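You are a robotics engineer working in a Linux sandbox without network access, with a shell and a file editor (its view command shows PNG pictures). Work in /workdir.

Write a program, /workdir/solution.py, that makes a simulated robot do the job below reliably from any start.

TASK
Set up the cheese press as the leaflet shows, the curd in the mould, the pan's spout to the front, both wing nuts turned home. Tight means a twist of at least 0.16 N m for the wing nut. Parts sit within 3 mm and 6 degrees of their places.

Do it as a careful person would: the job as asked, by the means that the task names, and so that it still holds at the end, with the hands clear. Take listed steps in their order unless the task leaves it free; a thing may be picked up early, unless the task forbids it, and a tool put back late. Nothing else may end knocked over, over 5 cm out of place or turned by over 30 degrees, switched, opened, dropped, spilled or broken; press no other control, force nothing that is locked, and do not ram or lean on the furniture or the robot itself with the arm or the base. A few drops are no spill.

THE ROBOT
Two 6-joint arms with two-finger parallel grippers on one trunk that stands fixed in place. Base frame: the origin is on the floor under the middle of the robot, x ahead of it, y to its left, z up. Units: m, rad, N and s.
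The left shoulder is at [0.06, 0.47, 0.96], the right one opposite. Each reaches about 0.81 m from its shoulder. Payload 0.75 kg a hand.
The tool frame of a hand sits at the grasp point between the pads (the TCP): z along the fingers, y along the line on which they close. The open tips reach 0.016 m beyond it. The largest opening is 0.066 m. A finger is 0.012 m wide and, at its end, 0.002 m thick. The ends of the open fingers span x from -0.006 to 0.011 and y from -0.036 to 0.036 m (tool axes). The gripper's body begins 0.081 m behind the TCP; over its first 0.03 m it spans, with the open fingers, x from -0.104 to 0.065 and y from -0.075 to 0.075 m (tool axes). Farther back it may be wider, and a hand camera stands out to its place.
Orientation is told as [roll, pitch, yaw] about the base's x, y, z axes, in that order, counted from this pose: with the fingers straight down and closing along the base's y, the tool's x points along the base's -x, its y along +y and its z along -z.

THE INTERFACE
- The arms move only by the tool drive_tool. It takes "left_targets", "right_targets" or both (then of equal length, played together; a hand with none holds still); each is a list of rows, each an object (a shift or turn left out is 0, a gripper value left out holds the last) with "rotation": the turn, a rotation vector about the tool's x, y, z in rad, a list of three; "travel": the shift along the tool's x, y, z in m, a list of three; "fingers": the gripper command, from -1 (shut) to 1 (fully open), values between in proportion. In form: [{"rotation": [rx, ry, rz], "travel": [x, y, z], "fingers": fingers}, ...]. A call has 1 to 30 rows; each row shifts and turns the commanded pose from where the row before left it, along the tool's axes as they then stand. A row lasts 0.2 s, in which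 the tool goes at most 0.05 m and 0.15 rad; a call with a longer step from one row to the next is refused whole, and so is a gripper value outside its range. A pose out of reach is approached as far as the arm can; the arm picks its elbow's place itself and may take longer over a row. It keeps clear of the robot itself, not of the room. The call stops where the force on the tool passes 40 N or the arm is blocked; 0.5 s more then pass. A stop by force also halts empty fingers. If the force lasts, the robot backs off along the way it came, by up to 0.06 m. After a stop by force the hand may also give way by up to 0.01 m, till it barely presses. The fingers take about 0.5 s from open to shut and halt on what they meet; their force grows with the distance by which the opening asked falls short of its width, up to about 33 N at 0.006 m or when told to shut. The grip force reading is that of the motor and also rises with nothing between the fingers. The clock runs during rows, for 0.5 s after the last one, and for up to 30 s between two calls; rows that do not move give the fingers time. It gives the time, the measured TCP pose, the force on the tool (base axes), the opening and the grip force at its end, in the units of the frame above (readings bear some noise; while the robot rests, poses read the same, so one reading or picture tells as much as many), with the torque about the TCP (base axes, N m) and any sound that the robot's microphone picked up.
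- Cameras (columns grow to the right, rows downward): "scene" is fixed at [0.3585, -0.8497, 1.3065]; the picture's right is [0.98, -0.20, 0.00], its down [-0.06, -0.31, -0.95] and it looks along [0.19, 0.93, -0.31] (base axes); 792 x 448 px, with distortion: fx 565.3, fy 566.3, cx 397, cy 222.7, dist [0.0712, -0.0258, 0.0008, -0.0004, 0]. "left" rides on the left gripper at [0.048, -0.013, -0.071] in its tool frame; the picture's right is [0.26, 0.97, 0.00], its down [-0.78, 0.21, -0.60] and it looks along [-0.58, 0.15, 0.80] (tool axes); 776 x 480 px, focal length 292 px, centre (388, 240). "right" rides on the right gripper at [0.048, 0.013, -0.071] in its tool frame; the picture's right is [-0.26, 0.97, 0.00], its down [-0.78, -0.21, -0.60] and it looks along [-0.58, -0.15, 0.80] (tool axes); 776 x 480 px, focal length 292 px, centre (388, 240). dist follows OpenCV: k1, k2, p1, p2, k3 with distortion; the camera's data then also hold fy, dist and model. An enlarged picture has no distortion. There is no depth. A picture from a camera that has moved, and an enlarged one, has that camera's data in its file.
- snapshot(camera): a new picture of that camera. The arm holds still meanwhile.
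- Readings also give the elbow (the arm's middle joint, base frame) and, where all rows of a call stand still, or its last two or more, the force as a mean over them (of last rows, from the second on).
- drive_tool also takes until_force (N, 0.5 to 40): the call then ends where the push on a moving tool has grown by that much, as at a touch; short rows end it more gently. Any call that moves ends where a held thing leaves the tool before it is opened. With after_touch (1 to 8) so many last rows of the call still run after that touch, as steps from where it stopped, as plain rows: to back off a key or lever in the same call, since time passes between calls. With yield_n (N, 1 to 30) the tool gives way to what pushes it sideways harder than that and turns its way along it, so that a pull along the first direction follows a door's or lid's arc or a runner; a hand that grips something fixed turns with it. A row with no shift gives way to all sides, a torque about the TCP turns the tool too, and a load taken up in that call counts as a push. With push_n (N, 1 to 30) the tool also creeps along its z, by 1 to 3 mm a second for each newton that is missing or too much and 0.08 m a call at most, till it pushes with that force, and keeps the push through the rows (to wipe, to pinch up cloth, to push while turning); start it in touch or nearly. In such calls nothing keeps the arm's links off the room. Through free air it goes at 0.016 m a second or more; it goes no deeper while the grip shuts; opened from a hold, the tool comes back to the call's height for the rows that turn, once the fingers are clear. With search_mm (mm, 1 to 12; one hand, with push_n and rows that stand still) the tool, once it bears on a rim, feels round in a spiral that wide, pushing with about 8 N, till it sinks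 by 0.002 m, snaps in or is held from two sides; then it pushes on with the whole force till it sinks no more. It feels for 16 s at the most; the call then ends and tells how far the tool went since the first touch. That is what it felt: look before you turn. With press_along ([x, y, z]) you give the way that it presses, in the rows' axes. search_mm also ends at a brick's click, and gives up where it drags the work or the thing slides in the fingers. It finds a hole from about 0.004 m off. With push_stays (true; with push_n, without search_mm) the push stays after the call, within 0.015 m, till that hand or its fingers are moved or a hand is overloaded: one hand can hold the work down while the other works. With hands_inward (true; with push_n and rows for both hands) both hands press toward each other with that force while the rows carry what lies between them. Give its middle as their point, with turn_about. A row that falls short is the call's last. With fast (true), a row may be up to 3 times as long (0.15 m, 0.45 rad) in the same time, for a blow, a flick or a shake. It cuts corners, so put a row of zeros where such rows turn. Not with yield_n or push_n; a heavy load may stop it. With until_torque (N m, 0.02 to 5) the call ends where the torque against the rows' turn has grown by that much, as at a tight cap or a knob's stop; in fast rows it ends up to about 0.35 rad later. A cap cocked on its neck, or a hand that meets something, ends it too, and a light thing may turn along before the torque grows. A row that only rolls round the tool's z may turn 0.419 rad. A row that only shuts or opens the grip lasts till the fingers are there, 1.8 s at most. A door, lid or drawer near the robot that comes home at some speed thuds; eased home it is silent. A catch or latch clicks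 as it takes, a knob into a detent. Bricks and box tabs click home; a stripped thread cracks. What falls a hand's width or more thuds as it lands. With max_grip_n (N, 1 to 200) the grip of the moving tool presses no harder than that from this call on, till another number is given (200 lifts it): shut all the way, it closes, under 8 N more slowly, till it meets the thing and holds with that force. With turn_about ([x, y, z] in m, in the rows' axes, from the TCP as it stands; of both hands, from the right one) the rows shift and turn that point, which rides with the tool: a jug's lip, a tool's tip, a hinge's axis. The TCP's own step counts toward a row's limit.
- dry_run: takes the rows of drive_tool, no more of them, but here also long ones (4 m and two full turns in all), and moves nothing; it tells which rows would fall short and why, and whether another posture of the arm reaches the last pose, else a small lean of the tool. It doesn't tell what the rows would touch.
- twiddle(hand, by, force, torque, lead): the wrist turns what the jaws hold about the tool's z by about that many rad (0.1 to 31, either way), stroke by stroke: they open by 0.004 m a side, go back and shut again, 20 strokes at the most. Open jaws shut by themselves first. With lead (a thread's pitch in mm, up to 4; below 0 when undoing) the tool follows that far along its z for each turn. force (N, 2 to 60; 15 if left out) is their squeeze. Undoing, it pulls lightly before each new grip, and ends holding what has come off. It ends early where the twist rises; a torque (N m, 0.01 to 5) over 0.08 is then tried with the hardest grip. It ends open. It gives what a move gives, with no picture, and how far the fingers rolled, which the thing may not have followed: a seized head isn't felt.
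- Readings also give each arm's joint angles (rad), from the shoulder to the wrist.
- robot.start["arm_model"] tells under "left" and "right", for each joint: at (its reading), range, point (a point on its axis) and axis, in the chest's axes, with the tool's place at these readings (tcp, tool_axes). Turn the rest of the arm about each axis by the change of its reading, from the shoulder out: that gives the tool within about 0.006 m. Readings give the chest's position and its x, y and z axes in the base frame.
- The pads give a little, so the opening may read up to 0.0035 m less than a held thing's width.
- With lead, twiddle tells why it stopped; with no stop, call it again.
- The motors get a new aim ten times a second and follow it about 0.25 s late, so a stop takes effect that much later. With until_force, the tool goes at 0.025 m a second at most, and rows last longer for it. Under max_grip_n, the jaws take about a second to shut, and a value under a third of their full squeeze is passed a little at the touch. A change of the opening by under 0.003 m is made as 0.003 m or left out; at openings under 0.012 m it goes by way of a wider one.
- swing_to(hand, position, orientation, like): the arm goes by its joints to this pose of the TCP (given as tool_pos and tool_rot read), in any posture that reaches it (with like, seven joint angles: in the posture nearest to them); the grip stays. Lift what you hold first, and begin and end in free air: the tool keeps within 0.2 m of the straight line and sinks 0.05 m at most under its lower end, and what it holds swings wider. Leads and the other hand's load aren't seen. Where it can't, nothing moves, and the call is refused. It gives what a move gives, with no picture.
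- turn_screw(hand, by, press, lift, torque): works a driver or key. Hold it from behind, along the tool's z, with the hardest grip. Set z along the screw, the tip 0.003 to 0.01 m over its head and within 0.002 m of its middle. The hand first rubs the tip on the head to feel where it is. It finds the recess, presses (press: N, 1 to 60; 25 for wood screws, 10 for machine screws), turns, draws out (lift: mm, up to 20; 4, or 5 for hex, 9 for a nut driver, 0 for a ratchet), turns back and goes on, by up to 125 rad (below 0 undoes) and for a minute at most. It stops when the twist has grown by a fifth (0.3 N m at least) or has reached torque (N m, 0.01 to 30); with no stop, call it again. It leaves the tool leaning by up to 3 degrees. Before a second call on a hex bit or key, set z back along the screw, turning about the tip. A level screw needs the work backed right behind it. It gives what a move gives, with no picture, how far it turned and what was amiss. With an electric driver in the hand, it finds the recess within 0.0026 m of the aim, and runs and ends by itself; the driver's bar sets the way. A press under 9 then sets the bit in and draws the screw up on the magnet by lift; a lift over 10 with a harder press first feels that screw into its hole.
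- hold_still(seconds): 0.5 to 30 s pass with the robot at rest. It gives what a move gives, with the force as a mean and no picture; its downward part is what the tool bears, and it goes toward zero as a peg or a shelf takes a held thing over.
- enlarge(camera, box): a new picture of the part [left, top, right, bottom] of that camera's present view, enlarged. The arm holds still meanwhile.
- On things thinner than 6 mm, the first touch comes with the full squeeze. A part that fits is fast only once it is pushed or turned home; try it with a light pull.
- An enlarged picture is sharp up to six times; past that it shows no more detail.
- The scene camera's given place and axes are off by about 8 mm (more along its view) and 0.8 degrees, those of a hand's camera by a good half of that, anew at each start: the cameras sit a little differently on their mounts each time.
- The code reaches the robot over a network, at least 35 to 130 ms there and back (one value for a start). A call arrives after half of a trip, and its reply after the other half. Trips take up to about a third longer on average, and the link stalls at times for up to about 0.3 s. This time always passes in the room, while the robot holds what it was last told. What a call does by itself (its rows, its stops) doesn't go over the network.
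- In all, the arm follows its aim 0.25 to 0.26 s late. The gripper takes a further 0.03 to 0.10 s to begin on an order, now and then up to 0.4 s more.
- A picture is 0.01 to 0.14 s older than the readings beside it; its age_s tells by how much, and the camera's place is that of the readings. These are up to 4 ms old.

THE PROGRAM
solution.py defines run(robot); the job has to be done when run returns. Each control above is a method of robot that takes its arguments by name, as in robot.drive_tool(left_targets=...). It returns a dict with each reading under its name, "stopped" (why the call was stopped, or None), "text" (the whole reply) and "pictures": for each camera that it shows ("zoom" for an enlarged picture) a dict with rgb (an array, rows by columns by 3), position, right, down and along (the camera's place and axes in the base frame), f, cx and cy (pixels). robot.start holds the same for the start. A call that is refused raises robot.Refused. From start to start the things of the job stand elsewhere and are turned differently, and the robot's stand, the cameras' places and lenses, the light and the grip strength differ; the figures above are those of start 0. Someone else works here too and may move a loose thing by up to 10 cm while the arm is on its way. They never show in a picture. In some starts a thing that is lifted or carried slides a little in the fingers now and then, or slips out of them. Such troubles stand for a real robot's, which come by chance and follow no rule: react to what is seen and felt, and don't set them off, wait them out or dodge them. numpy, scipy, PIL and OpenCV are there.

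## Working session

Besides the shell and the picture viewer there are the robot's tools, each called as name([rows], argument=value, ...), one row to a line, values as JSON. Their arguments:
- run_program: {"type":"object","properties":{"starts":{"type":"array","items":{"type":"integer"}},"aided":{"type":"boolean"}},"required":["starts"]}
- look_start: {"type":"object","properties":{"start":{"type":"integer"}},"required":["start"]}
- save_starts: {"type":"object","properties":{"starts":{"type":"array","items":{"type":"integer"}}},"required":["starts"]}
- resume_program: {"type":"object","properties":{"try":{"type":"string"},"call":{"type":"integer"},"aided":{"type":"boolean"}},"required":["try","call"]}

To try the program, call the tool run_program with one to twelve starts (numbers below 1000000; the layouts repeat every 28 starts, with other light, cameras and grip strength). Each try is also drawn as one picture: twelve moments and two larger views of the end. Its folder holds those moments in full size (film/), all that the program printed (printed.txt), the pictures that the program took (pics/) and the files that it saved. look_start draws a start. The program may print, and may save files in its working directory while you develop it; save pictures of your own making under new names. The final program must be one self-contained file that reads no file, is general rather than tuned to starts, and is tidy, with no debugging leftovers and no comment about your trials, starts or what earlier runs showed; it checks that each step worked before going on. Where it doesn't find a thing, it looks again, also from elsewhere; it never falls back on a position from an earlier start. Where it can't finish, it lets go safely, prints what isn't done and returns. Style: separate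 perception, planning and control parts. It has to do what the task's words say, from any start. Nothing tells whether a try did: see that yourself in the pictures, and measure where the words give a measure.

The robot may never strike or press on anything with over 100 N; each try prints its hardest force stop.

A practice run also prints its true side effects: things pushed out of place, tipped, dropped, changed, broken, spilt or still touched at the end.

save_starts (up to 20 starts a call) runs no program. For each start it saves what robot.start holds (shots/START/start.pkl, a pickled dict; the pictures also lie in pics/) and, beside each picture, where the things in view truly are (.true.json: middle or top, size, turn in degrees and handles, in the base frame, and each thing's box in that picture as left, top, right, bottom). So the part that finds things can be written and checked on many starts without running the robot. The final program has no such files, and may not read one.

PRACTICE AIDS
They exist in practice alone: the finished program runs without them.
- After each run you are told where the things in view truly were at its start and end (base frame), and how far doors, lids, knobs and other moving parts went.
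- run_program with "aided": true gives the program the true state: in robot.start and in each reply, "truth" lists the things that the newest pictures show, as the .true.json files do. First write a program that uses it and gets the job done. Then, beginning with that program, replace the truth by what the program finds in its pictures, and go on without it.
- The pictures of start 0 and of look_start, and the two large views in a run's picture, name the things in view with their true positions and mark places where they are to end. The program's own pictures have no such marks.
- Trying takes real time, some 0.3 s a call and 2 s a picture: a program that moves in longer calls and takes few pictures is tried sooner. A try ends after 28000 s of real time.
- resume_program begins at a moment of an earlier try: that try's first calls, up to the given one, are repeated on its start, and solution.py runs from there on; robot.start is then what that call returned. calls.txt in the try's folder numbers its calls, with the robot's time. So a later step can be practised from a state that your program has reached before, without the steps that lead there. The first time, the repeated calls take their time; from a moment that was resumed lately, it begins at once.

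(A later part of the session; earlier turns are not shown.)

```bash
cd /workdir && cat src/g_plan.py
```

```text
# ======================================================================================
# PLANNING
# ======================================================================================

CHANCE = np.random.default_rng(0)


# ---- Room for the hand, and postures that suit the arm ----------------------------------

@dataclass
class Probe:
    """A hand, with points all over it and its load, and the least margin that they have to keep."""
    shape: Shape
    points: np.ndarray
    least: float

    def margins(self, points):
        """The finger tips may come nearest to other things."""
        return np.maximum(np.minimum(0.1 * (FINGER_TIP[2] - points[..., 2]), 8 * MM), self.least)


@functools.lru_cache(64)
def hand_probe(opening):
    shape = hand_shape(opening)
    tips = np.concatenate([blade.skin(4 * MM) for blade in shape.solids[:2]])
    return Probe(shape, np.concatenate([tips[tips[:, 2] > 0], *[blade.skin(10 * MM) for blade in shape.solids[:2]],
                                        *[solid.skin(22 * MM) for solid in shape.solids[2:]]]), 0.2 * MM)


def travel_probe(opening, load=None):
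    """The hand with what it holds, all with one margin."""
    hand = hand_probe(round(opening, 3))
    points = hand.points[::2]
    if load:
        shape = load.thing.kind.shape
        points = np.r_[points, carry(load.pose, shape.skin(max(6 * MM, shape.radius / 8)))]
    return Probe(hand.shape, points, 15 * MM)


def tightness(margin, distance):
    """One where a margin is just kept, more where it is not."""
    return (margin + 3 * MM) / np.maximum(distance + 3 * MM, 1e-5)


class Room:
    """Everything that an arm has to keep clear of."""
    FAR, LIMB_RADIUS, LIMB_MARGIN = 0.06, 0.035, 0.012
    LIMB = np.outer(np.linspace(0, FOREARM, 11), Z)
    ROD_POINTS = np.stack(combinations([-ROD_X, ROD_X], [0], np.arange(ROD_TOP - 3 * MM, 0.04, -0.012)), 1)
    PEDESTAL = Lathe([(0, -100), (110, -100), (110, 60), (0, 60)])

    def __init__(self, world, arms, without=(), more=()):
        self.world = world
        self.solids = [Placed(solid, pose) for shape, pose in [*world.bodies(without), *more] for solid in shape.solids]
        self.solids += [Placed(self.PEDESTAL, shift(arm.shoulder)) for arm in arms]
        self.rods = carry(world.base.pose, self.ROD_POINTS)
        self.bounds = np.array([(solid.corners.min(0) - self.FAR, solid.corners.max(0) + self.FAR) for solid in self.solids])

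    def distance(self, points, floor=True):
        flat = points.reshape(-1, 3)
        x, y, z = flat.T.copy()
        nearest = np.minimum(self.world.room_behind(flat), 0.2)
        if floor:
            nearest = np.minimum(nearest, z - self.world.height)
        involved = ((self.bounds[:, 0] < flat.max(0)) & (self.bounds[:, 1] > flat.min(0))).all(1)
        for index in np.flatnonzero(involved):
            low, high = self.bounds[index]
            near = np.flatnonzero((z < high[2]) & (x > low[0]) & (x < high[0]) & (y > low[1]) & (y < high[1]))
            nearest[near] = np.minimum(nearest[near], self.solids[index].distance(flat[near]))
        return nearest.reshape(points.shape[:-1])

    def crowding(self, arm, postures, probe):
        """For each posture the worst tightness. The thin rods are also held against the whole hand."""
        _, fore, _, tool = link_poses(arm.shoulder, postures)
        distance = self.distance(np.concatenate([carry(fore, self.LIMB), carry(tool, probe.points)], -2))
        limb, hand = np.split(distance, [len(self.LIMB)], -1)
        rods = carry(invert(tool), self.rods)
        near, gaps = (abs(rods - [0, 0, -0.09]) < 0.14).all(-1), np.ones(rods.shape[:-1])
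        gaps[near] = probe.shape.distance(rods[near]) - 4 * MM
        return np.max([tightness(self.LIMB_MARGIN, limb - self.LIMB_RADIUS).max(-1),
                       tightness(probe.margins(probe.points), hand).max(-1), tightness(probe.margins(rods), gaps).max(-1)], 0)


def ramp(value, start, end):
    """Zero at the start, one at the end and infinite beyond."""
    share = (value - start) / (end - start)
    return np.where(share <= 1, np.maximum(share, 0) ** 2, np.inf)


def strain(q):
    """The cost of a posture: the arm is steered best away from its limits and from stretched joints."""
    slack = np.minimum(q - JOINT_RANGE[0], JOINT_RANGE[1] - q).min(-1)
    return (2 * ramp(q[..., 2], 1.1, 0.52) + ramp(q[..., 2], 2.3, 2.7) + ramp(q[..., 4], 0.6, 0.25)
            + ramp(slack, 0.25, 0.06) + 0.5 * ramp(abs(q[..., 3]), 0.8, 2.1) + 0.02 * q[..., 5] ** 2)


def strain_along(postures):
    """The strain of a move through postures, which must not lie on both sides of a joint's gap."""
    return np.where(abs(np.diff(postures, axis=-2)).max((-1, -2)) < 1.2, strain(postures).max(-1), np.inf)


def cheapest_route(starts, ends, costs, true_cost):
    """A cheap route from the first node to the last, and its cost.

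    The costs of the links are estimates; a link's true cost is asked for only when it is on the most promising route.
    The longer the search takes, the more readily it makes do with the best route that it knows.
    """
    usable = np.isfinite(costs)
    last = max(starts.max(), ends.max())
    graph = csr_matrix((costs[usable] + 1e-6, (starts[usable], ends[usable])), shape=(last + 1, last + 1))
    true_cost, best, least = functools.cache(true_cost), None, np.inf
    for rounds in range(1500):
        totals, before = dijkstra(graph, indices=0, return_predecessors=True)
        if least <= totals[last] * (1 + rounds / 400):
            break
        route = [last]
        while route[0]:
            route.insert(0, before[route[0]])
        for link in itertools.pairwise(route):
            graph[link] = true_cost(*link) + 1e-6
        cost = sum(true_cost(*link) for link in itertools.pairwise(route))
        best, least = (route, cost) if cost < least else (best, least)
    return best, least


# ---- Paths ------------------------------------------------------------------------------

PARKED = np.array([-0.2, -0.8, 1.85, 0, 1.8, 0])


def waypoints(arm, start, goal):
    """Postures that may lie on a way between two others: round each of them, mixtures of both, and drawn in."""
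    near = []
    up, back, home = combinations([0, 0.025, 0.06, 0.12, 0.2, 0.28], [0, 0.04, 0.1], [0, 0.06, 0.15])
    for end in (start, goal):
        tool = tool_pose(arm.shoulder, end)
        inward = unit((arm.shoulder - place_of(tool)) * [1, 1, 0])
        near.append(arm.posture(shift(np.outer(up, Z) + np.outer(home, inward) - np.outer(back, tool[:3, 2])) @ tool)[1:])
        near.append(end + CHANCE.normal([0, -0.3, 0, 0, 0, 0], [0.2, 0.2, 0.25, 0.3, 0.4, 0.5], (40, 6)))
    mixed = start + CHANCE.choice([0, 0.5, 1], (150, 6)) * (goal - start)
    mixed[:, 1:3] += CHANCE.uniform([-0.9, -0.4], [0, 0.5], (150, 2))
    mixed[100:, 3:5] = CHANCE.uniform([-1, 0.5], [1, 1.9], (50, 2))
    drawn_in = [np.r_[end[0], PARKED[1:3], wrist[3:]] for end in (start, goal) for wrist in (end, PARKED)]
    postures = np.concatenate([*near, mixed, drawn_in, [PARKED * arm.mirror]])
    return postures[np.isfinite(strain(postures))]


def plan_path(room, arm, goal):
    """Postures through which the arm gets to a goal. Near its ends the path may be as tight as they are.

    A load is kept low and over the counter where that can be done.
    """
    world, probe = room.world, travel_probe(arm.opening, arm.load)
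    nodes = np.concatenate([[arm.q], waypoints(arm, arm.q, goal), [goal]])
    crowding = room.crowding(arm, nodes, probe)
    tips, ends_room = place_of(tool_pose(arm.shoulder, nodes[[0, -1]])), 0.9 / crowding[[0, -1]] - 0.02
    reach = np.array([0.6, 0.6, 0.45, 0.2, 0.2, 0.08])
    lengths = cdist(nodes * reach, nodes * reach)

    def unease(postures, crowding):
        places = place_of(tool_pose(arm.shoulder, postures))
        away = cdist(places, tips)
        wanted, needed = (ends_room + 10 * away).min(1).clip(0.1, 1), (ends_room + 2 * away).min(1).clip(0.1, 0.6)
        costs = 3 * (crowding.clip(0.35, 1.5) - 0.35) + 100 * np.maximum(wanted - 1 / crowding, 0)
        costs[1 / crowding < needed] = np.inf
        if arm.load:
            margin = (places[:, :2] - [world.front, world.side]).min(1)
            costs += 6 * (1 - margin / 0.06).clip(0, 2) + 3 * (places[:, 2] - world.height)
        return costs

    def true_cost(a, b):
        postures = np.linspace(nodes[a], nodes[b], 3 + int(lengths[a, b] / 0.012))[1:-1]
        for sample in (postures[::6], postures):
            costs = unease(sample, room.crowding(arm, sample, probe))
            if np.isinf(costs).any():
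                break
        return 0.04 + lengths[a, b] * (1 + costs.mean())

    costs = unease(nodes, crowding)
    costs[[0, -1]] = costs[[0, -1]].clip(0, 2)
    starts, ends = combinations(np.arange(len(nodes) - 1), np.arange(1, len(nodes)))
    estimates = 0.04 + (lengths[starts, ends] + 1e-6) * (1.25 + 0.4 * (costs[starts] + costs[ends]))
    route, _ = cheapest_route(starts, ends, estimates, true_cost)
    if route is None:
        raise Trouble(f"no free way for the {arm.side} arm")
    return nodes[route[1:]]


def plan_view(room, arms, points, direction, distance):
    """The arm and posture from which an empty hand best sees some points, from about a direction and distance."""
    azimuth, lean, stretch = combinations(circle(24), np.arange(-75, 76, 15) * DEG, [1, 1.3, 1.7])
    hands, sight, options = leaning(azimuth, lean), unit(np.array([-0.3, 0, 1])), []
    for arm in arms:
        eyes = points.mean(0) - carry(hands, sight) * (distance * stretch)[:, None]
        postures = arm.posture(shift(eyes - carry(hands, place_of(arm.mount))) @ hands)
        costs = strain(postures) + 6 * (1 + carry(hands, sight) @ direction) + stretch + 0.1 * norm(postures - arm.q, axis=1)
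        options += [(cost, arm, q) for cost, q in zip(costs, postures) if np.isfinite(cost)]
    best, least = None, np.inf
    for cost, arm, q in sorted(options, key=lambda option: option[0]):
        if cost > least:
            break
        eye = place_of(tool_pose(arm.shoulder, q) @ arm.mount)
        cost += 6 * (np.min([solid.entry(eye, points - eye) for solid in room.solids], 0) < 0.97).mean()
        if cost < least and room.crowding(arm, q, travel_probe(FULL_OPENING)) < 0.5:
            best, least = (arm, q), cost
    if best is None:
        raise Trouble("no place to look from")
    return best


# ---- Grips ------------------------------------------------------------------------------

FINGER_PLAY, CURD_GRIP = 14 * MM, 4
APPROACH = 45 * MM
LEANS, BACKHANDED = np.arange(-110, 111, 10) * DEG, np.array([-150, -135, -120, 120, 135, 150]) * DEG


@dataclass
class Grip:
    """The tool's pose in the frame of a thing, how wide the thing is there, and how tight a place it may be used in."""
    tool: np.ndarray
    width: float
    cost: float = 0.0
    crowding: float = 1.0

    @property
    def opening(self):
        return round(min(self.width + FINGER_PLAY, FULL_OPENING), 3)


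def pinches(x, y, z, width, depth, azimuth=0.0, leans=LEANS, cost=0.0):
    """Grips with level jaws on a point of a thing, the finger tips reaching some depth past it."""
    points = np.stack(np.broadcast_arrays(x, y, z + 0 * leans), 1) * MM
    tools = shift(points) @ leaning(azimuth, leans) @ shift(depth * MM * Z - FINGER_TIP)
    return [Grip(tool, width * MM, cost + 0.2 * lean ** 2) for tool, lean in zip(tools, leans)]


def wall_pinches(radius, z, width, depth, bearings, cost=0.0):
    return [grip for bearing in bearings for side in (-1, 1) for grip in pinches(
        radius * math.cos(bearing), radius * math.sin(bearing), z, width, depth, bearing + side * math.pi / 2,
        LEANS[abs(LEANS) < 1.1], cost)]


GRIPS = {
    PAN: wall_pinches(58.2, 14, 3.6, 5, np.arange(-45, 226, 15) * DEG),
    GRID: wall_pinches(51, 25, 4, 5, [0]) + wall_pinches(42.8, 10.5, 4.4, 1, circle(24)[2:-1], cost=3),
    MOULD: wall_pinches(38, 69, 3.3, 6, [0]),
    CURD: pinches(0, 0, 47, 60, 5),
    FOLLOWER: pinches(0, 0, 22, 18, 5),
    PUSHER: pinches(0, 0, 38, 36, 6) + pinches(0, 0, 57, 12, 3, cost=1) + pinches(0, 0, 28, 36, 6, leans=BACKHANDED),
    BAR: [grip for x in (-30, 0, 30) for grip in pinches(x, 0, 14, 36, 6, cost=abs(x) / 40)],
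    SPRING: pinches(0, 0, 20, 17.4, 5) + pinches(0, 0, 30, 17.4, 5, cost=0.2),
    WASHER: pinches(0, 0, 3, 26, 4) + pinches(0, 0, 0.4 + 5 * abs(np.sin(LEANS)) + 4 * np.cos(LEANS), 26, 4, cost=0.5),
    NUT: pinches(0, 0, 18.5, 46, 4, math.pi / 2) + pinches(0, 0, 18.5, 46, 2, math.pi / 2, cost=1)
    + pinches(0, 0, 18.5, 46, 4, math.pi / 2, BACKHANDED),
}


@functools.cache
def symmetries(kind):
    turns = turn(Z, circle(round(2 * math.pi / kind.period) if kind.period else 24))
    flipped = shift(kind.shape.centre) @ UPSIDE_DOWN @ shift(-kind.shape.centre)
    return np.concatenate([turns, turns @ flipped]) if kind.reversible else turns


@functools.cache
def grips_for(kind):
    """The grips in which the open hand stays out of the thing itself."""
    return [grip for grip in GRIPS[kind] if kind.shape.distance(
        carry(grip.tool, hand_probe(grip.opening).points)).min() > -0.5 * MM]


# ---- Carrying a thing to its place, if need be by way of the counter and the other hand ----

@dataclass
class Spot:
    """Where a thing is taken or let go, how far it travels up from there, and the cost of using the place.

    A spot with a giver lies in the air: there that arm hands the thing to the other.
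    """
    pose: np.ndarray
    rise: float = 0.03
    cost: float = 0.0
    final: bool = False
    giver: "Arm" = None


@dataclass
class Visit:
    """A hand at a spot, with its grip as seen in the spot's frame."""
    arm: "Arm"
    spot: Spot
    grip: Grip
    cost: float


def visit_tools(spot, tools, steps=1):
    """The poses of a visit: the empty hand moves along its fingers, the loaded one straight up or down."""
    shares = np.linspace(0, 1, steps + 1)[:, None]
    tools = tools[..., None, :, :]
    return np.concatenate([tools @ shift(-APPROACH * shares[:0:-1] * Z), shift(spot.rise * shares * Z) @ tools], -3)


def visit_strain(arm, spot, tools, floor):
    """The strain of visits; it ignores all obstacles but the floor."""
    costs = np.full(tools.shape[:-2], np.inf)
    likely = (abs(tools[..., 2, 1]) < 0.4) & (tools[..., 2, 2] < 0.4)
    likely &= norm(place_of(tools) - WRIST_TO_TCP * tools[..., :3, 2] - arm.shoulder, axis=-1) < 0.6
    if spot.giver:
        outward = np.sign(arm.shoulder[1])
        likely &= ((tools[..., 1, 3] - spot.pose[1, 3]) * outward > 0.025) & (tools[..., 1, 2] * outward < -0.55)
    likely[likely] = carry(tools[likely], HAND_CORNERS)[..., 2].min(-1) > floor
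    if likely.any():
        costs[likely] = strain_along(arm.posture(visit_tools(spot, tools[likely])))
    return costs


def best_visit(room, arm, spot, kind, grip):
    """The best of the alike grips that a thing's symmetry offers at a spot, or None."""
    variants = symmetries(kind) @ grip.tool
    costs = visit_strain(arm, spot, spot.pose @ variants, room.world.height)
    steps, best = 2 + int(spot.rise / 0.025), None
    for index in np.argsort(costs)[:np.isfinite(costs).sum()]:
        if best and best.cost < costs[index] + 0.7:
            break
        postures = arm.posture(visit_tools(spot, spot.pose @ variants[index], steps))
        crowding = room.crowding(arm, postures[:steps + 1], hand_probe(grip.opening)).max()
        if crowding < grip.crowding:
            crowding = max(crowding, room.crowding(arm, postures[steps:], hand_probe(grip.width)).max())
        cost = costs[index] + 2 * ramp(crowding, 0.4, grip.crowding)
        if cost < (best.cost if best else np.inf):
            best = Visit(arm, spot, Grip(variants[index], grip.width), cost)
    return best


def starting_spots(thing, rise):
    """Where a thing lies, and poses a little turned from that, into which the closing jaws would push it."""
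    kind, spots = thing.kind, [Spot(thing.pose, rise)]
    axes = {BAR: 12 * thing.pose[:3, 0], NUT: 12 * thing.pose[:3, 2], GRID: 22 * Z, PUSHER: 20 * Z, SPRING: 20 * Z}
    if kind in axes:
        pivot = shift(carry(thing.pose @ GRIPS[kind][len(LEANS) // 2].tool, FINGER_TIP - 5 * MM * Z))
        spots += [Spot(pivot @ turn(axes[kind], way * DEG) @ invert(pivot) @ thing.pose, rise, 2) for way in (-1, 1)]
    return spots


def stagings(world, thing, keep_out=()):
    """Free and level places on and between the boards where a thing can be put down, most of them where both arms get."""
    kind, spots = thing.kind, []
    others = Room(world, [], [thing, *world.all(BOARD)], keep_out)
    skin = CHANCE.permutation(kind.shape.skin(kind.shape.radius / 5))[:60]
    farthest = np.max([board.corners[:, :2].max(0) for board in world.all(BOARD)], 0)
    for rest in kind.rests:
        count = 8000 if kind.shape.radius > 0.05 else 2500
        poses = turn(Z, CHANCE.uniform(0, 2 * math.pi, count)) @ rest @ shift(-kind.shape.centre)
        poses[:, 0, 3] += world.front + CHANCE.uniform(0.02, CHANCE.choice([0.2, 0.42], count))
        poses[:, 1, 3] += CHANCE.normal(0, CHANCE.choice([0.1, 0.4], count))
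        centres = carry(poses, kind.shape.centre)
        stand = centres[:, None] + (carry(poses, skin) - centres[:, None]) * (0.4 if kind is BAR else 1)
        stand += 6 * MM * unit((stand - centres[:, None]) * [1, 1, 0])
        grounds = world.ground(stand.reshape(-1, 3)).reshape(count, -1)
        poses[:, 2, 3] += grounds[:, 0] - carry(poses[0], kind.shape.corners)[:, 2].min()
        margins = (stand[..., :2] - [world.front, world.side]).min((1, 2))
        chosen = (np.ptp(grounds, axis=1) < MM) & (margins > 0.012) & (centres[:, :2] < farthest).all(1)
        poses, margins = poses[chosen], margins[chosen]
        points = carry(poses, skin)
        level = world.ground(points.reshape(-1, 3)).reshape(len(poses), -1).max(1) < points[..., 2].min(1) + MM
        costs = ramp(others.distance(points, floor=False).min(1), 0.04, 0.012) + ramp(margins, 0.06, 0.012)
        costs += 2 * (rest is ON_ITS_SIDE and not kind.period)
        usable = level & np.isfinite(costs)
        spots += [Spot(pose, cost=cost) for pose, cost in zip(poses[usable], costs[usable])][:500]
    return [spots[index] for index in CHANCE.permutation(len(spots))]


def meeting_places(world, arms, thing):
    """Where else a thing can go from hand to hand: the long bar in the air, a small thing on top of the seated bar."""
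    if thing.kind is not BAR:
        along, yaw = combinations([-0.05, -0.027, 0.027, 0.05], circle(12)[:6 if thing.kind.period else 1])
        poses = world.base.pose @ shift(np.outer(along, X) + BAR_TOP * Z) @ turn(Z, yaw)
        return [Spot(pose, cost=3) for pose in poses if any(part.kind is BAR for part in world.press)]
    ahead, aside, up, yaw = combinations([0.04, 0.08, 0.13], [-0.12, -0.06, 0, 0.06, 0.12], [0.07, 0.14, 0.22, 0.29],
                                         np.array([70, 90, 110]) * DEG)
    poses = shift(np.stack([world.front + ahead, aside, world.height + up], 1)) @ turn(Z, yaw)
    gaps = Room(world, arms, [thing]).distance(carry(poses, thing.kind.shape.skin(0.012))).min(1)
    costs = 1 + 3 * up + ramp(gaps, 0.05, 0.025)
    return [Spot(pose, cost=cost, giver=arm) for pose, cost in zip(poses, costs) if np.isfinite(cost) for arm in arms]


LEG_COST = 4.0


def plan_transfer(world, arms, thing, goals, rise=0.03):
    """The visits in which a thing is taken and put down, in turn, until it is at one of the goals.

    If an arm already holds the thing, the first visit is the one in which it is put down.
    """
    room, kind = Room(world, arms, [thing]), thing.kind
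    holder = next((arm for arm in arms if arm.load), None)
    grips = grips_for(kind) + ([Grip(invert(holder.load.pose), holder.load.width, np.inf, 1.5)] if holder else [])
    variants = symmetries(kind) @ np.array([grip.tool for grip in grips])[:, None]
    hands = list(itertools.product(arms, grips))
    fees, sides = LEG_COST + np.array([grip.cost for _, grip in hands]), np.arange(len(hands)) // len(grips)

    starts = [] if holder else starting_spots(thing, rise)

    def solve(stops):
        """The nodes are the outset, the spots, the hands with each grip, and the end."""
        spots = [None, *starts, *stops]
        first_hand, end = len(spots), len(spots) + len(hands)
        visit = functools.cache(lambda spot, hand: best_visit(
            room, hands[hand - first_hand][0], spots[spot], kind, hands[hand - first_hand][1]))
        strains = np.array([np.concatenate([visit_strain(arm, spot, spot.pose @ variants, world.height).min(1)
                                            for arm in arms]) for spot in spots[1:]]) + 0.3
        spot_costs, finals = np.array([spot.cost for spot in spots[1:]]), np.array([spot.final for spot in spots[1:]])
        givers = np.array([arms.index(spot.giver) if spot.giver else -1 for spot in spots[1:]])
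        at, by = np.nonzero(np.isfinite(strains))
        no_taking, no_putting = finals[at] | (givers[at] == sides[by]), (at < len(starts)) | (givers[at] == 1 - sides[by])
        links = [(1 + at, first_hand + by, np.where(no_taking, np.inf, strains[at, by] + fees[by])),
                 (first_hand + by, 1 + at, np.where(no_putting, np.inf, strains[at, by] + spot_costs[at])),
                 *[([1 + index], [end], [0]) for index in np.flatnonzero(finals)],
                 *[([0], [1 + index], [spot.cost]) for index, spot in enumerate(starts)]]
        if holder:
            links.append(([0], [first_hand + (arms.index(holder) + 1) * len(grips) - 1], [0]))

        def true_cost(a, b):
            if a == 0 or b == end:
                return spots[b].cost if b < first_hand else 0
            found = visit(min(a, b), max(a, b))
            return found.cost + (fees[b - first_hand] if a < b else spots[b].cost) if found else np.inf

        route, cost = cheapest_route(*joined(links), true_cost)
        return route and [visit(*sorted(link)) for link in itertools.pairwise(route[1:-1])], cost

    visits, cost = solve(goals)
    if cost > (1 if holder else 2) * LEG_COST + 3:
        spots, meetings = stagings(world, thing), meeting_places(world, arms, thing)
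        visits, cost = solve(goals + meetings + spots[:len(spots) * 8 // max(8, len(grips))])
        if not visits:
            visits, cost = solve(goals + meetings + spots)
    if not visits:
        raise Trouble(f"no way to bring the {kind.name} to its place")
    return visits


def plan_sightings(room, arm, tool, points):
    """Two postures round a tool pose from which the camera sees some points past the fingers and their load."""
    bearing, away, up = combinations(circle(12), [0.025, 0.05, 0.09, 0.16], [0.005, 0.03, 0.07])
    offsets = turn(Z, bearing)[:, :3, 0] * away[:, None] + np.outer(up, Z)
    postures = np.r_[[arm.posture(tool)], arm.posture(shift(offsets) @ tool)]
    postures = postures[np.isfinite(strain(postures)) & (abs(postures - postures[0]).max(1) < 1)]
    crowding = room.crowding(arm, postures, travel_probe(arm.opening, arm.load))
    costs, sights = strain(postures) + 2 * ramp(crowding, 0.45, max(0.9, 1.01 * crowding[0])), []
    for index, place in enumerate(tool_pose(arm.shoulder, postures)):
        view = blank_view(place @ arm.mount)
        hiding = [(fingers_shape(arm.opening), place), (arm.load.thing.kind.shape, place @ arm.load.pose)]
        costs[index] += 8 * norm(place_of(place) - place_of(tool)) - 6 * math.sqrt(view.shows(points, hiding).mean())
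        sights.append(unit(points.mean(0) - view.eye))
    first = costs.argmin()
    second = (costs - 4 * norm(np.array(sights) - sights[first], axis=1).clip(0, 0.45)).argmin()
    return sorted(postures[[first, second]], key=lambda posture: norm(posture - arm.q))
```

```bash
cd /workdir && cat src/h_press.py src/m_control.py
```

```text
# ---- The press: its steps, the strokes that turn a nut, and a place for it within reach ----

@dataclass(eq=False)
class Step:
    """A part's seat on the base, in millimetres: how high it sits, at what height it meets its guide,
    how far above its seat it may be let go, and how far it may be set off the guide's middle."""
    kind: Kind
    guide: Kind
    x: float
    height: float
    entry: float
    drop: float
    play: float = 0.0

    @property
    def seat(self):
        return shift(np.array([self.x, 0, self.height]) * MM)

    def place(self, world):
        """The seat as it now stands."""
        seat = world.base.pose @ self.seat
        for step, guide in world.seated.items():
            if step.kind is self.guide:
                offset = (place_of(guide.pose) - place_of(seat)) * [1, 1, 0]
                seat = shift(offset * max(0, 1 - self.play * MM / max(norm(offset), 1e-9))) @ seat
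        return seat

    def landmarks(self, world):
        """Points of the press that show where the part has to go."""
        if self.height > 150:
            rods = [self.x * MM] if self.x else [-ROD_X, ROD_X]
            return carry(world.base.pose, [(x, 0, ROD_TOP - down) for x in rods for down in (0, 0.01, 0.022)])
        if self.guide is BASE:
            return carry(world.base.pose, [solid.at for solid in (*RODS, *PEGS)])
        ring = along_ring(self.kind.shape.high[0] * 1.15, (self.entry - self.height) * MM * Z, 1)[0]
        return carry(self.place(world), ring)

    def goals(self, seat):
        yaws = circle(24)[:12] if self.kind is NUT else [0]
        return [Spot(shift(drop * MM * Z) @ seat @ turn(Z, yaw), (self.entry + 16 - self.height - drop) * MM, drop / 15, True)
                for drop in np.arange(0, self.drop + 1, 5) for yaw in yaws]


STEPS = [Step(PAN, BASE, 0, 28, 37.5, 0), Step(GRID, PAN, 0, 31.5, 46, 5, 0.5), Step(MOULD, GRID, 0, 36.5, 46, 0, 1),
         Step(CURD, MOULD, 0, 36.5, 111.5, 45, 1), Step(FOLLOWER, MOULD, 0, 91.5, 111.5, 5),
         Step(PUSHER, FOLLOWER, 0, 101.5, 119.5, 5), Step(BAR, BASE, 0, 151.5, 235, 30),
         *[Step(kind, BASE, x, height, 235, drop) for kind, height, drop in
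           ((SPRING, 171.5, 25), (WASHER, 211.5, 10), (NUT, 226, 0)) for x in (-95, 95)]]

BEARINGS = circle(36)
STROKE_SPAN = 11
STROKE_LEANS = np.array([-75, -60, -45, -30, 15, 30, 45, 55, 65, 75, 85]) * DEG
STROKE_OPENING = 0.062
HUB_HEIGHT, WING_HEIGHT, NUT_TRAVEL, PITCH = 10.5 * MM, 18.5 * MM, 9.5 * MM, 1.25 * MM


def stroke_tools(point, bearing, lean):
    """Tool poses with the finger tips at a point of a nut's axis."""
    return shift(point) @ leaning(bearing, lean + 0 * bearing) @ shift(4 * MM * Z - FINGER_TIP)


def nut_grip(pose, last):
    """The point, the bearing and the width at which a nut is gripped for a stroke: by its hub or by its wing tips."""
    first = last + (heading(pose) - last - 15 * DEG) % (90 * DEG) + 15 * DEG
    by_hub = abs(wrap(first - heading(pose), math.pi)) < 45 * DEG
    return place_of(pose) + (HUB_HEIGHT if by_hub else WING_HEIGHT) * Z, first, (18 if by_hub else 46) * MM


def stroke_strains(arm, seats, room=None):
    """The strain of strokes at each lean and each bearing at which they may end."""
    def postures_at(height):
        points = place_of(seats)[..., None, None, :] + height * Z
        return arm.posture(stroke_tools(points, BEARINGS, STROKE_LEANS[:, None]))

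    postures = postures_at(WING_HEIGHT)
    costs = strain(postures)
    if room and np.isfinite(costs).any():
        lowest = postures_at(HUB_HEIGHT - NUT_TRAVEL)[np.isfinite(costs)]
        costs[np.isfinite(costs)] += ramp(room.crowding(arm, lowest, hand_probe(STROKE_OPENING)), 0.4, 0.9)
    window = (np.arange(len(BEARINGS))[:, None] + np.arange(STROKE_SPAN + 1)) % len(BEARINGS)
    jumps = abs(np.roll(postures, -1, -2) - postures).max(-1)[..., window[:, :-1]].max(-1)
    return np.where(jumps < 0.8, (costs[..., window].max(-1) + costs[..., window].mean(-1)) / 2, np.inf)


def plan_strokes(room, arms, seat):
    """The arm, the lean and the last bearing for the strokes that turn a nut."""
    costs = np.array([stroke_strains(arm, seat, room) for arm in arms])
    if np.isinf(costs).all():
        raise Trouble("no arm can turn the nut")
    arm, lean, bearing = np.unravel_index(costs.argmin(), costs.shape)
    return arms[arm], STROKE_LEANS[lean], BEARINGS[bearing]


def step_costs(world, arms, step, thing, poses):
    """How hard a step is with the base at each of some poses."""
    model = World(0.0)
    model.things = [Thing(BASE, HOME)] + [Thing(done.kind, done.seat) for done in STEPS[:STEPS.index(step)]]
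    room, kind = Room(model, []), step.kind
    goal = max(step.goals(step.seat), key=lambda goal: place_of(goal.pose)[2])
    grips = [grip for grip in grips_for(kind) if grip.tool[2, 2] < -0.45]
    variants = (circle_of(kind) @ np.array([grip.tool for grip in grips])[:, None]).reshape(-1, 4, 4)
    family = np.arange(len(variants)) // len(circle_of(kind))
    chosen = np.random.default_rng(0).permutation(len(variants))[:150 if kind is not GRID else None]
    probe = hand_probe(grips[0].opening)
    chosen = chosen[[(room.distance(carry(goal.pose @ variant, probe.points)) > probe.margins(probe.points)).all()
                     for variant in variants[chosen]]]
    costs = []
    for arm in arms:
        taking = np.array([visit_strain(arm, Spot(thing.pose), thing.pose @ symmetries(kind) @ grip.tool, world.height).min()
                           for grip in grips])
        taking = np.minimum(taking, LEG_COST * (2 if kind is BAR else 1)) + [grip.cost for grip in grips]
        tools = poses[:, None] @ goal.pose @ variants[chosen]
        costs.append((visit_strain(arm, goal, tools, world.height) + taking[family[chosen]]).min(1))
    return np.min(costs, 0)


def circle_of(kind):
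    return turn(Z, circle(12)) if kind is NUT or not kind.period else symmetries(kind)[:round(2 * math.pi / kind.period)]


def base_gap(world, poses, things):
    """How far the plinth stays from the counter's edge, the backdrop and some things."""
    rim = carry(poses, PLINTH_RIM)
    flat = rim.reshape(-1, 3)
    things = [thing for thing in things if norm(thing.centre - place_of(world.base.pose)) < thing.kind.shape.radius + 0.3]
    gaps = [flat[:, 0] - world.front + 0.022, world.room_behind(flat)] + [thing.distance(flat) for thing in things]
    return np.min(gaps, 0).reshape(rim.shape[:-1]).min(-1)


def misplacement(poses, goal):
    """How far poses of the base are from a goal; turns count much, as they are best made while there is room."""
    ends = np.outer([-0.16, 0.16], X)
    return np.sqrt(np.square(carry(poses, ends) - carry(goal, ends)).sum(-1).mean(-1))


def plan_workplace(world, arms):
    """The pose of the base between the boards at which the steps are easiest, counting the way there."""
    base = world.base
    dx, dy, yaw = combinations(np.arange(-12, 2) * 0.02, np.arange(-5, 6) * 0.02, np.arange(-6, 7) * 15 * DEG)
    poses = shift(place_of(base.pose) + np.stack([dx, dy, 0 * dx], 1)) @ turn(Z, heading(base.pose) + yaw)
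    stay = (dx == 0) & (dy == 0) & (yaw == 0)
    poses = poses[stay | (base_gap(world, poses, world.all(BOARD)) > 0.022)]
    way = misplacement(poses, base.pose)
    costs = 2 * (way > 0.005) + 25 * way
    for step in STEPS[-2:]:
        costs += 3 * np.min([stroke_strains(arm, poses @ step.seat).min((1, 2)) for arm in arms], 0).clip(0, 20)
    best = np.argsort(costs)[:300]
    poses, costs = poses[best], costs[best]
    for step in STEPS:
        costs += step_costs(world, arms, step, world.all(step.kind)[-(step.x > 0)], poses).clip(0, 60)
    return poses[costs.argmin()]


def swept_by_base(start, goal):
    """Room that the plinth may need on its way."""
    return [(PLINTH_ROOM, start @ nudge(share * difference(start, goal))) for share in np.linspace(0, 1, 6)]


DRAG_INERTIA = 0.12 ** 2 + ROD_X ** 2
DRAG_LAG, ROD_OPENING = 6 * MM, 36 * MM


@functools.cache
def rod_grips(rod):
    """Tool poses at the foot of a rod that the hand gets to without touching the base."""
    tools = np.array([grip.tool for z in (55, 70) for grip in pinches(0, 0, z, 7.6, 6, leans=LEANS[abs(LEANS) < 1.4])])
    tools = (shift(rod * X) @ turn(Z, circle(24))[:, None] @ tools).reshape(-1, 4, 4)
    probe, ways = hand_probe(ROD_OPENING), visit_tools(Spot(HOME, 0), tools, 2)[:, :3]
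    model = World(0.0)
    model.things = [Thing(BASE, HOME)]
    gaps = Room(model, []).distance(carry(ways, probe.points))
    return tools[(0.7 * gaps > probe.margins(probe.points)).all((1, 2))]


def dragged(pose, rod, travels):
    """The poses through which the base slides when it is pulled by a rod."""
    poses = [np.tile(pose, (len(travels), 1, 1))]
    for _ in range(8):
        point, step = carry(poses[-1], rod * X), travels / 8
        spin = np.cross(point - place_of(poses[-1]), step)[:, 2] / DRAG_INERTIA
        poses.append(shift(point + step) @ turn(Z, spin) @ shift(-point) @ poses[-1])
    return np.stack(poses, 1)


@dataclass
class Pull:
    """An arm's grip on a rod, given in the frame of the base, and the way that it pulls."""
    arm: "Arm"
    rod: float
    grip: np.ndarray
    travel: np.ndarray


def plan_pull(world, arms, goal):
    """The pull that brings the base nearest to a goal; None if none helps."""
    base, spot, probe = world.base, Spot(world.base.pose, 0), hand_probe(ROD_OPENING)
    others, before = [thing for thing in world.things if thing is not base], Room(world, arms)
    bearing, length = combinations(circle(36), [0.012, 0.02, 0.03, 0.045, 0.06, 0.08, 0.1])
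    travels, options = turn(Z, bearing)[:, :3, 0] * length[:, None], []
    for rod in (-ROD_X, ROD_X):
        poses = dragged(base.pose, rod, travels)
        gaps = base_gap(world, poses, others)
        safe = (gaps >= np.minimum(gaps[:, :1], 0.006 + 0.1 * length[:, None]) - MM).all(1)
        options += [(left, rod, travel, end) for left, travel, end in
                    zip(misplacement(poses[safe, -1], goal), travels[safe], poses[safe, -1])]
    for left, rod, travel, end in sorted(options, key=lambda option: option[0])[:60]:
        if left > misplacement(base.pose, goal) - 0.003:
            break
        tools = shift([0 * travel, travel])[:, None] @ base.pose @ rod_grips(rod)
        costs = np.array([visit_strain(arm, spot, tools, world.height).max(0) for arm in arms]) + 30 * rod_grips(rod)[:, 2, 3]
        after = Room(world.with_pose(base, end), arms)
        for rank in np.argsort(costs, None)[:min(15, np.isfinite(costs).sum())]:
            side, index = np.unravel_index(rank, costs.shape)
            first, last = postures = arms[side].posture(visit_tools(spot, tools[:, index], 2)[:, :3])
            if (np.isfinite(strain_along(postures[:, 2])) and before.crowding(arms[side], first, probe).max() < 0.8
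                    and after.crowding(arms[side], last, probe).max() < 0.8):
                return Pull(arms[side], rod, rod_grips(rod)[index], travel)
    return None


# ======================================================================================
# CONTROL
# ======================================================================================

class Stopped(Trouble):
    """The robot ended a move early."""


class Arm:
    """One arm with its calibration. Postures are true joint angles: readings plus offsets."""

    FRICTION = np.array([2.8, 2.2, 7.8, 0.8, 2.0, 1.8]) * 1e-3
    FRICTION_BY_LOAD = np.array([0, 0.67, 0, 0.3, 0.7, 0])
    FINGERS_DOWN = turn(Y, math.pi)

    def __init__(self, robot, side):
        self.robot, self.side = robot, side
        self.mirror = np.array([-1, 1, 1, -1, 1, -1] if side == "left" else [1] * 6)
        self.shoulder = np.array(robot.start["chest position"]) + [0.06, -0.47 * self.mirror[0], 0]
        self.offsets, self.mount = np.zeros(6), CAMERA_MOUNT[side]
        self.trim, self.load = np.zeros(6), None
        self.note(robot.start)
        self.aim, self.aim_is_known = self.reading, False

    def note(self, reply):
        tool = shift(reply[f"{self.side}_tool_pos"]) @ self.FINGERS_DOWN
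        tool[:3, :3] = Rotation.from_euler("xyz", reply[f"{self.side}_tool_rot"]).as_matrix() @ tool[:3, :3]
        coarse = np.delete(reply[f"{self.side}_joint angles"], 2) * self.mirror
        fine = joint_angles(self.shoulder, tool)
        self.reading = fine if np.all(abs(fine - coarse) < 0.01) else coarse
        self.opening = reply[f"{self.side}_width"]
        self.force = np.array(reply[f"{self.side}_force"])
        self.moment = np.array(reply[f"{self.side}_moment"])

    @property
    def q(self):
        return self.reading + self.offsets

    @property
    def tool(self):
        return tool_pose(self.shoulder, self.q)

    def posture(self, tool):
        return joint_angles(self.shoulder, tool)

    def sag(self, q):
        """How far gravity pulls each joint from its aim."""
        upper, fore, wrist, tool = link_poses(self.shoulder, q)
        hand, arm = tool[..., :3, 2], fore[..., :3, 2]
        levers = [0 * hand, 2.5 * hand + 8.3 * arm + 15.3 * upper[..., :3, :3] @ unit(UPPER_ARM),
                  1.1 * hand + 8.7 * arm, 9.8 * hand, 3.8 * hand, -1.7 * tool[..., :3, 0]]
        axes = [0 * hand, upper[..., :3, 1], upper[..., :3, 1], arm, wrist[..., :3, 1], hand]
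        return 1e-3 * np.stack([(np.cross(lever, -Z) * axis).sum(-1) for lever, axis in zip(levers, axes)], -1)

    def swing(self, q):
        """An absolute move through free air, after which the motors' aim is known."""
        aim = q - self.offsets - self.sag(q)
        tool = tool_pose(self.shoulder, aim)
        turned = Rotation.from_matrix((tool @ self.FINGERS_DOWN)[:3, :3]).as_euler("xyz")
        self.note(self.robot.swing_to(hand=self.side, position=place_of(tool).tolist(), orientation=turned.tolist(),
                                      like=np.insert(aim * self.mirror, 2, 0).tolist()))
        self.aim, self.aim_is_known = aim, True

    def paced(self, path, speed):
        """Postures along a path, one for each row, easing in and out."""
        tools = tool_pose(self.shoulder, path)
        steps = difference(tools[:-1], tools[1:])
        rows = np.maximum(norm(steps[:, :3], axis=1) / (0.2 * speed), norm(steps[:, 3:], axis=1) / min(0.28, 1.4 * speed))
        rows = np.r_[0, np.cumsum(np.maximum(rows, abs(np.diff(path, axis=0)).max(1) / 0.3) + 1e-9)]
        count = math.ceil(rows[-1]) + (2 if rows[-1] > 1 else 0)
        pace = np.minimum(np.minimum(np.arange(1, count + 1) / 2, np.arange(count, 0, -1) / 3), 1)
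        marks = np.cumsum(pace) / pace.sum() * rows[-1]
        return np.stack([np.interp(marks, rows, column) for column in path.T], 1)

    def aims(self, postures):
        """The aims that take the arm through postures: each joint is led by its sag and its friction."""
        last, way, ways = self.q, np.zeros(6), []
        for q in postures:
            moving = abs(q - last) > 7e-4
            way, last = np.where(moving, np.sign(q - last), way), np.where(moving, q, last)
            ways.append(way)
        sag = self.sag(postures)
        return postures - self.offsets - sag + self.trim + np.array(ways) * (self.FRICTION + self.FRICTION_BY_LOAD * abs(sag))

    def send(self, aims, fingers=None, **options):
        """Plays joint aims as rows; raises Stopped where the robot ends them early."""
        for first in range(0, len(aims), 30):
            chunk = np.concatenate([[self.aim], aims[first:first + 30]])
            tools = tool_pose(self.shoulder, chunk)
            steps = difference(tools[:-1], tools[1:])
            rows = [{"travel": step[:3].tolist(), "rotation": step[3:].tolist()} for step in steps]
            if fingers is not None:
                rows[0]["fingers"] = float(np.clip(2 * fingers / FULL_OPENING - 1, -1, 1))
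            if norm(steps[:, :3], axis=1).max() > 0.049 or norm(steps[:, 3:], axis=1).max() > 0.149:
                options["fast"] = True
            reply = self.robot.drive_tool(**{f"{self.side}_targets": rows}, **options)
            self.note(reply)
            self.aim = chunk[-1]
            if reply["stopped"] or "out of reach" in reply["text"]:
                self.aim, self.aim_is_known = self.reading, False
                raise Stopped(f"the {self.side} arm was stopped: {reply['stopped'] or 'out of reach'}")

    def follow(self, legs, speed, rest=0, **options):
        """Goes along chains of postures, slowing down between them, and rests for some rows."""
        if np.isnan(np.concatenate(legs)).any():
            raise Trouble(f"the {self.side} arm does not reach there")
        starts = [self.q] + [leg[-1] for leg in legs]
        aims = self.aims(np.concatenate([self.paced(np.r_[[start], leg], speed) for start, leg in zip(starts, legs)]))
        self.send(np.concatenate([aims, aims[-1:].repeat(rest, 0)]), **options)

    def go(self, postures, speed=0.26):
        """Goes from posture to posture by even turns of the joints."""
        if not self.aim_is_known:
            self.swing(self.q)
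        self.trim = np.zeros(6)
        self.follow([np.linspace(a, b, 12)[1:] for a, b in itertools.pairwise([self.q, *postures])], speed, rest=1)

    def glide(self, tool, speed=0.08):
        """Moves the tool along a straight line."""
        step = difference(self.tool, tool)
        shares = np.linspace(0, 1, 2 + int(norm(step[:3]) / 0.01 + norm(step[3:]) / 0.05))[1:]
        path = self.posture(self.tool @ nudge(shares[:, None] * step))
        if not abs(np.diff(np.r_[[self.q], path], axis=0)).max() < 0.6:
            raise Trouble(f"the {self.side} arm does not reach there")
        self.follow([path], speed, rest=1)

    def settle(self, tool, tolerance=0.8 * MM):
        """Glides to a pose in free air and makes up for what the arm falls short; its height matters least."""
        for _ in range(4):
            self.glide(tool)
            self.trim += 0.4 * (self.posture(tool) - self.q).clip(-0.008, 0.008)
            if norm((place_of(self.tool) - place_of(tool)) * [1, 1, 0.6]) < tolerance:
                break

    def relax(self):
        """Stops pulling or pushing."""
        self.send((self.reading - self.sag(self.q))[None].repeat(2, 0))

    def open(self, opening):
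        self.load = None
        self.send(self.aim[None], opening)

    def shut(self, force=200):
        self.send(self.aim[None], 0, max_grip_n=force)

    def grips(self, width):
        """Whether the opening is that of a thing so wide, which may give a little."""
        return max(0.25 * MM, 0.85 * width - 4 * MM) < self.opening < width + 5 * MM

    def snapshot(self):
        return Shot(self.robot.snapshot(camera=self.side)["pictures"][self.side], self)

    def close_up(self, points, margin=1.15):
        """An enlarged picture round the given points."""
        pixels = blank_view(self.tool @ self.mount).project(points)[0].clip(0, PICTURE_SIZE)
        size = PICTURE_SIZE * np.clip((np.ptp(pixels, axis=0) / PICTURE_SIZE).max() * margin + 0.04, 1 / 6, 1)
        corner = ((pixels.min(0) + pixels.max(0) - size) / 2).clip(0, PICTURE_SIZE - size)
        window = np.r_[corner, corner + size].round().astype(int).tolist()
        return Shot(self.robot.enlarge(camera=self.side, box=window)["pictures"]["zoom"], self)
```

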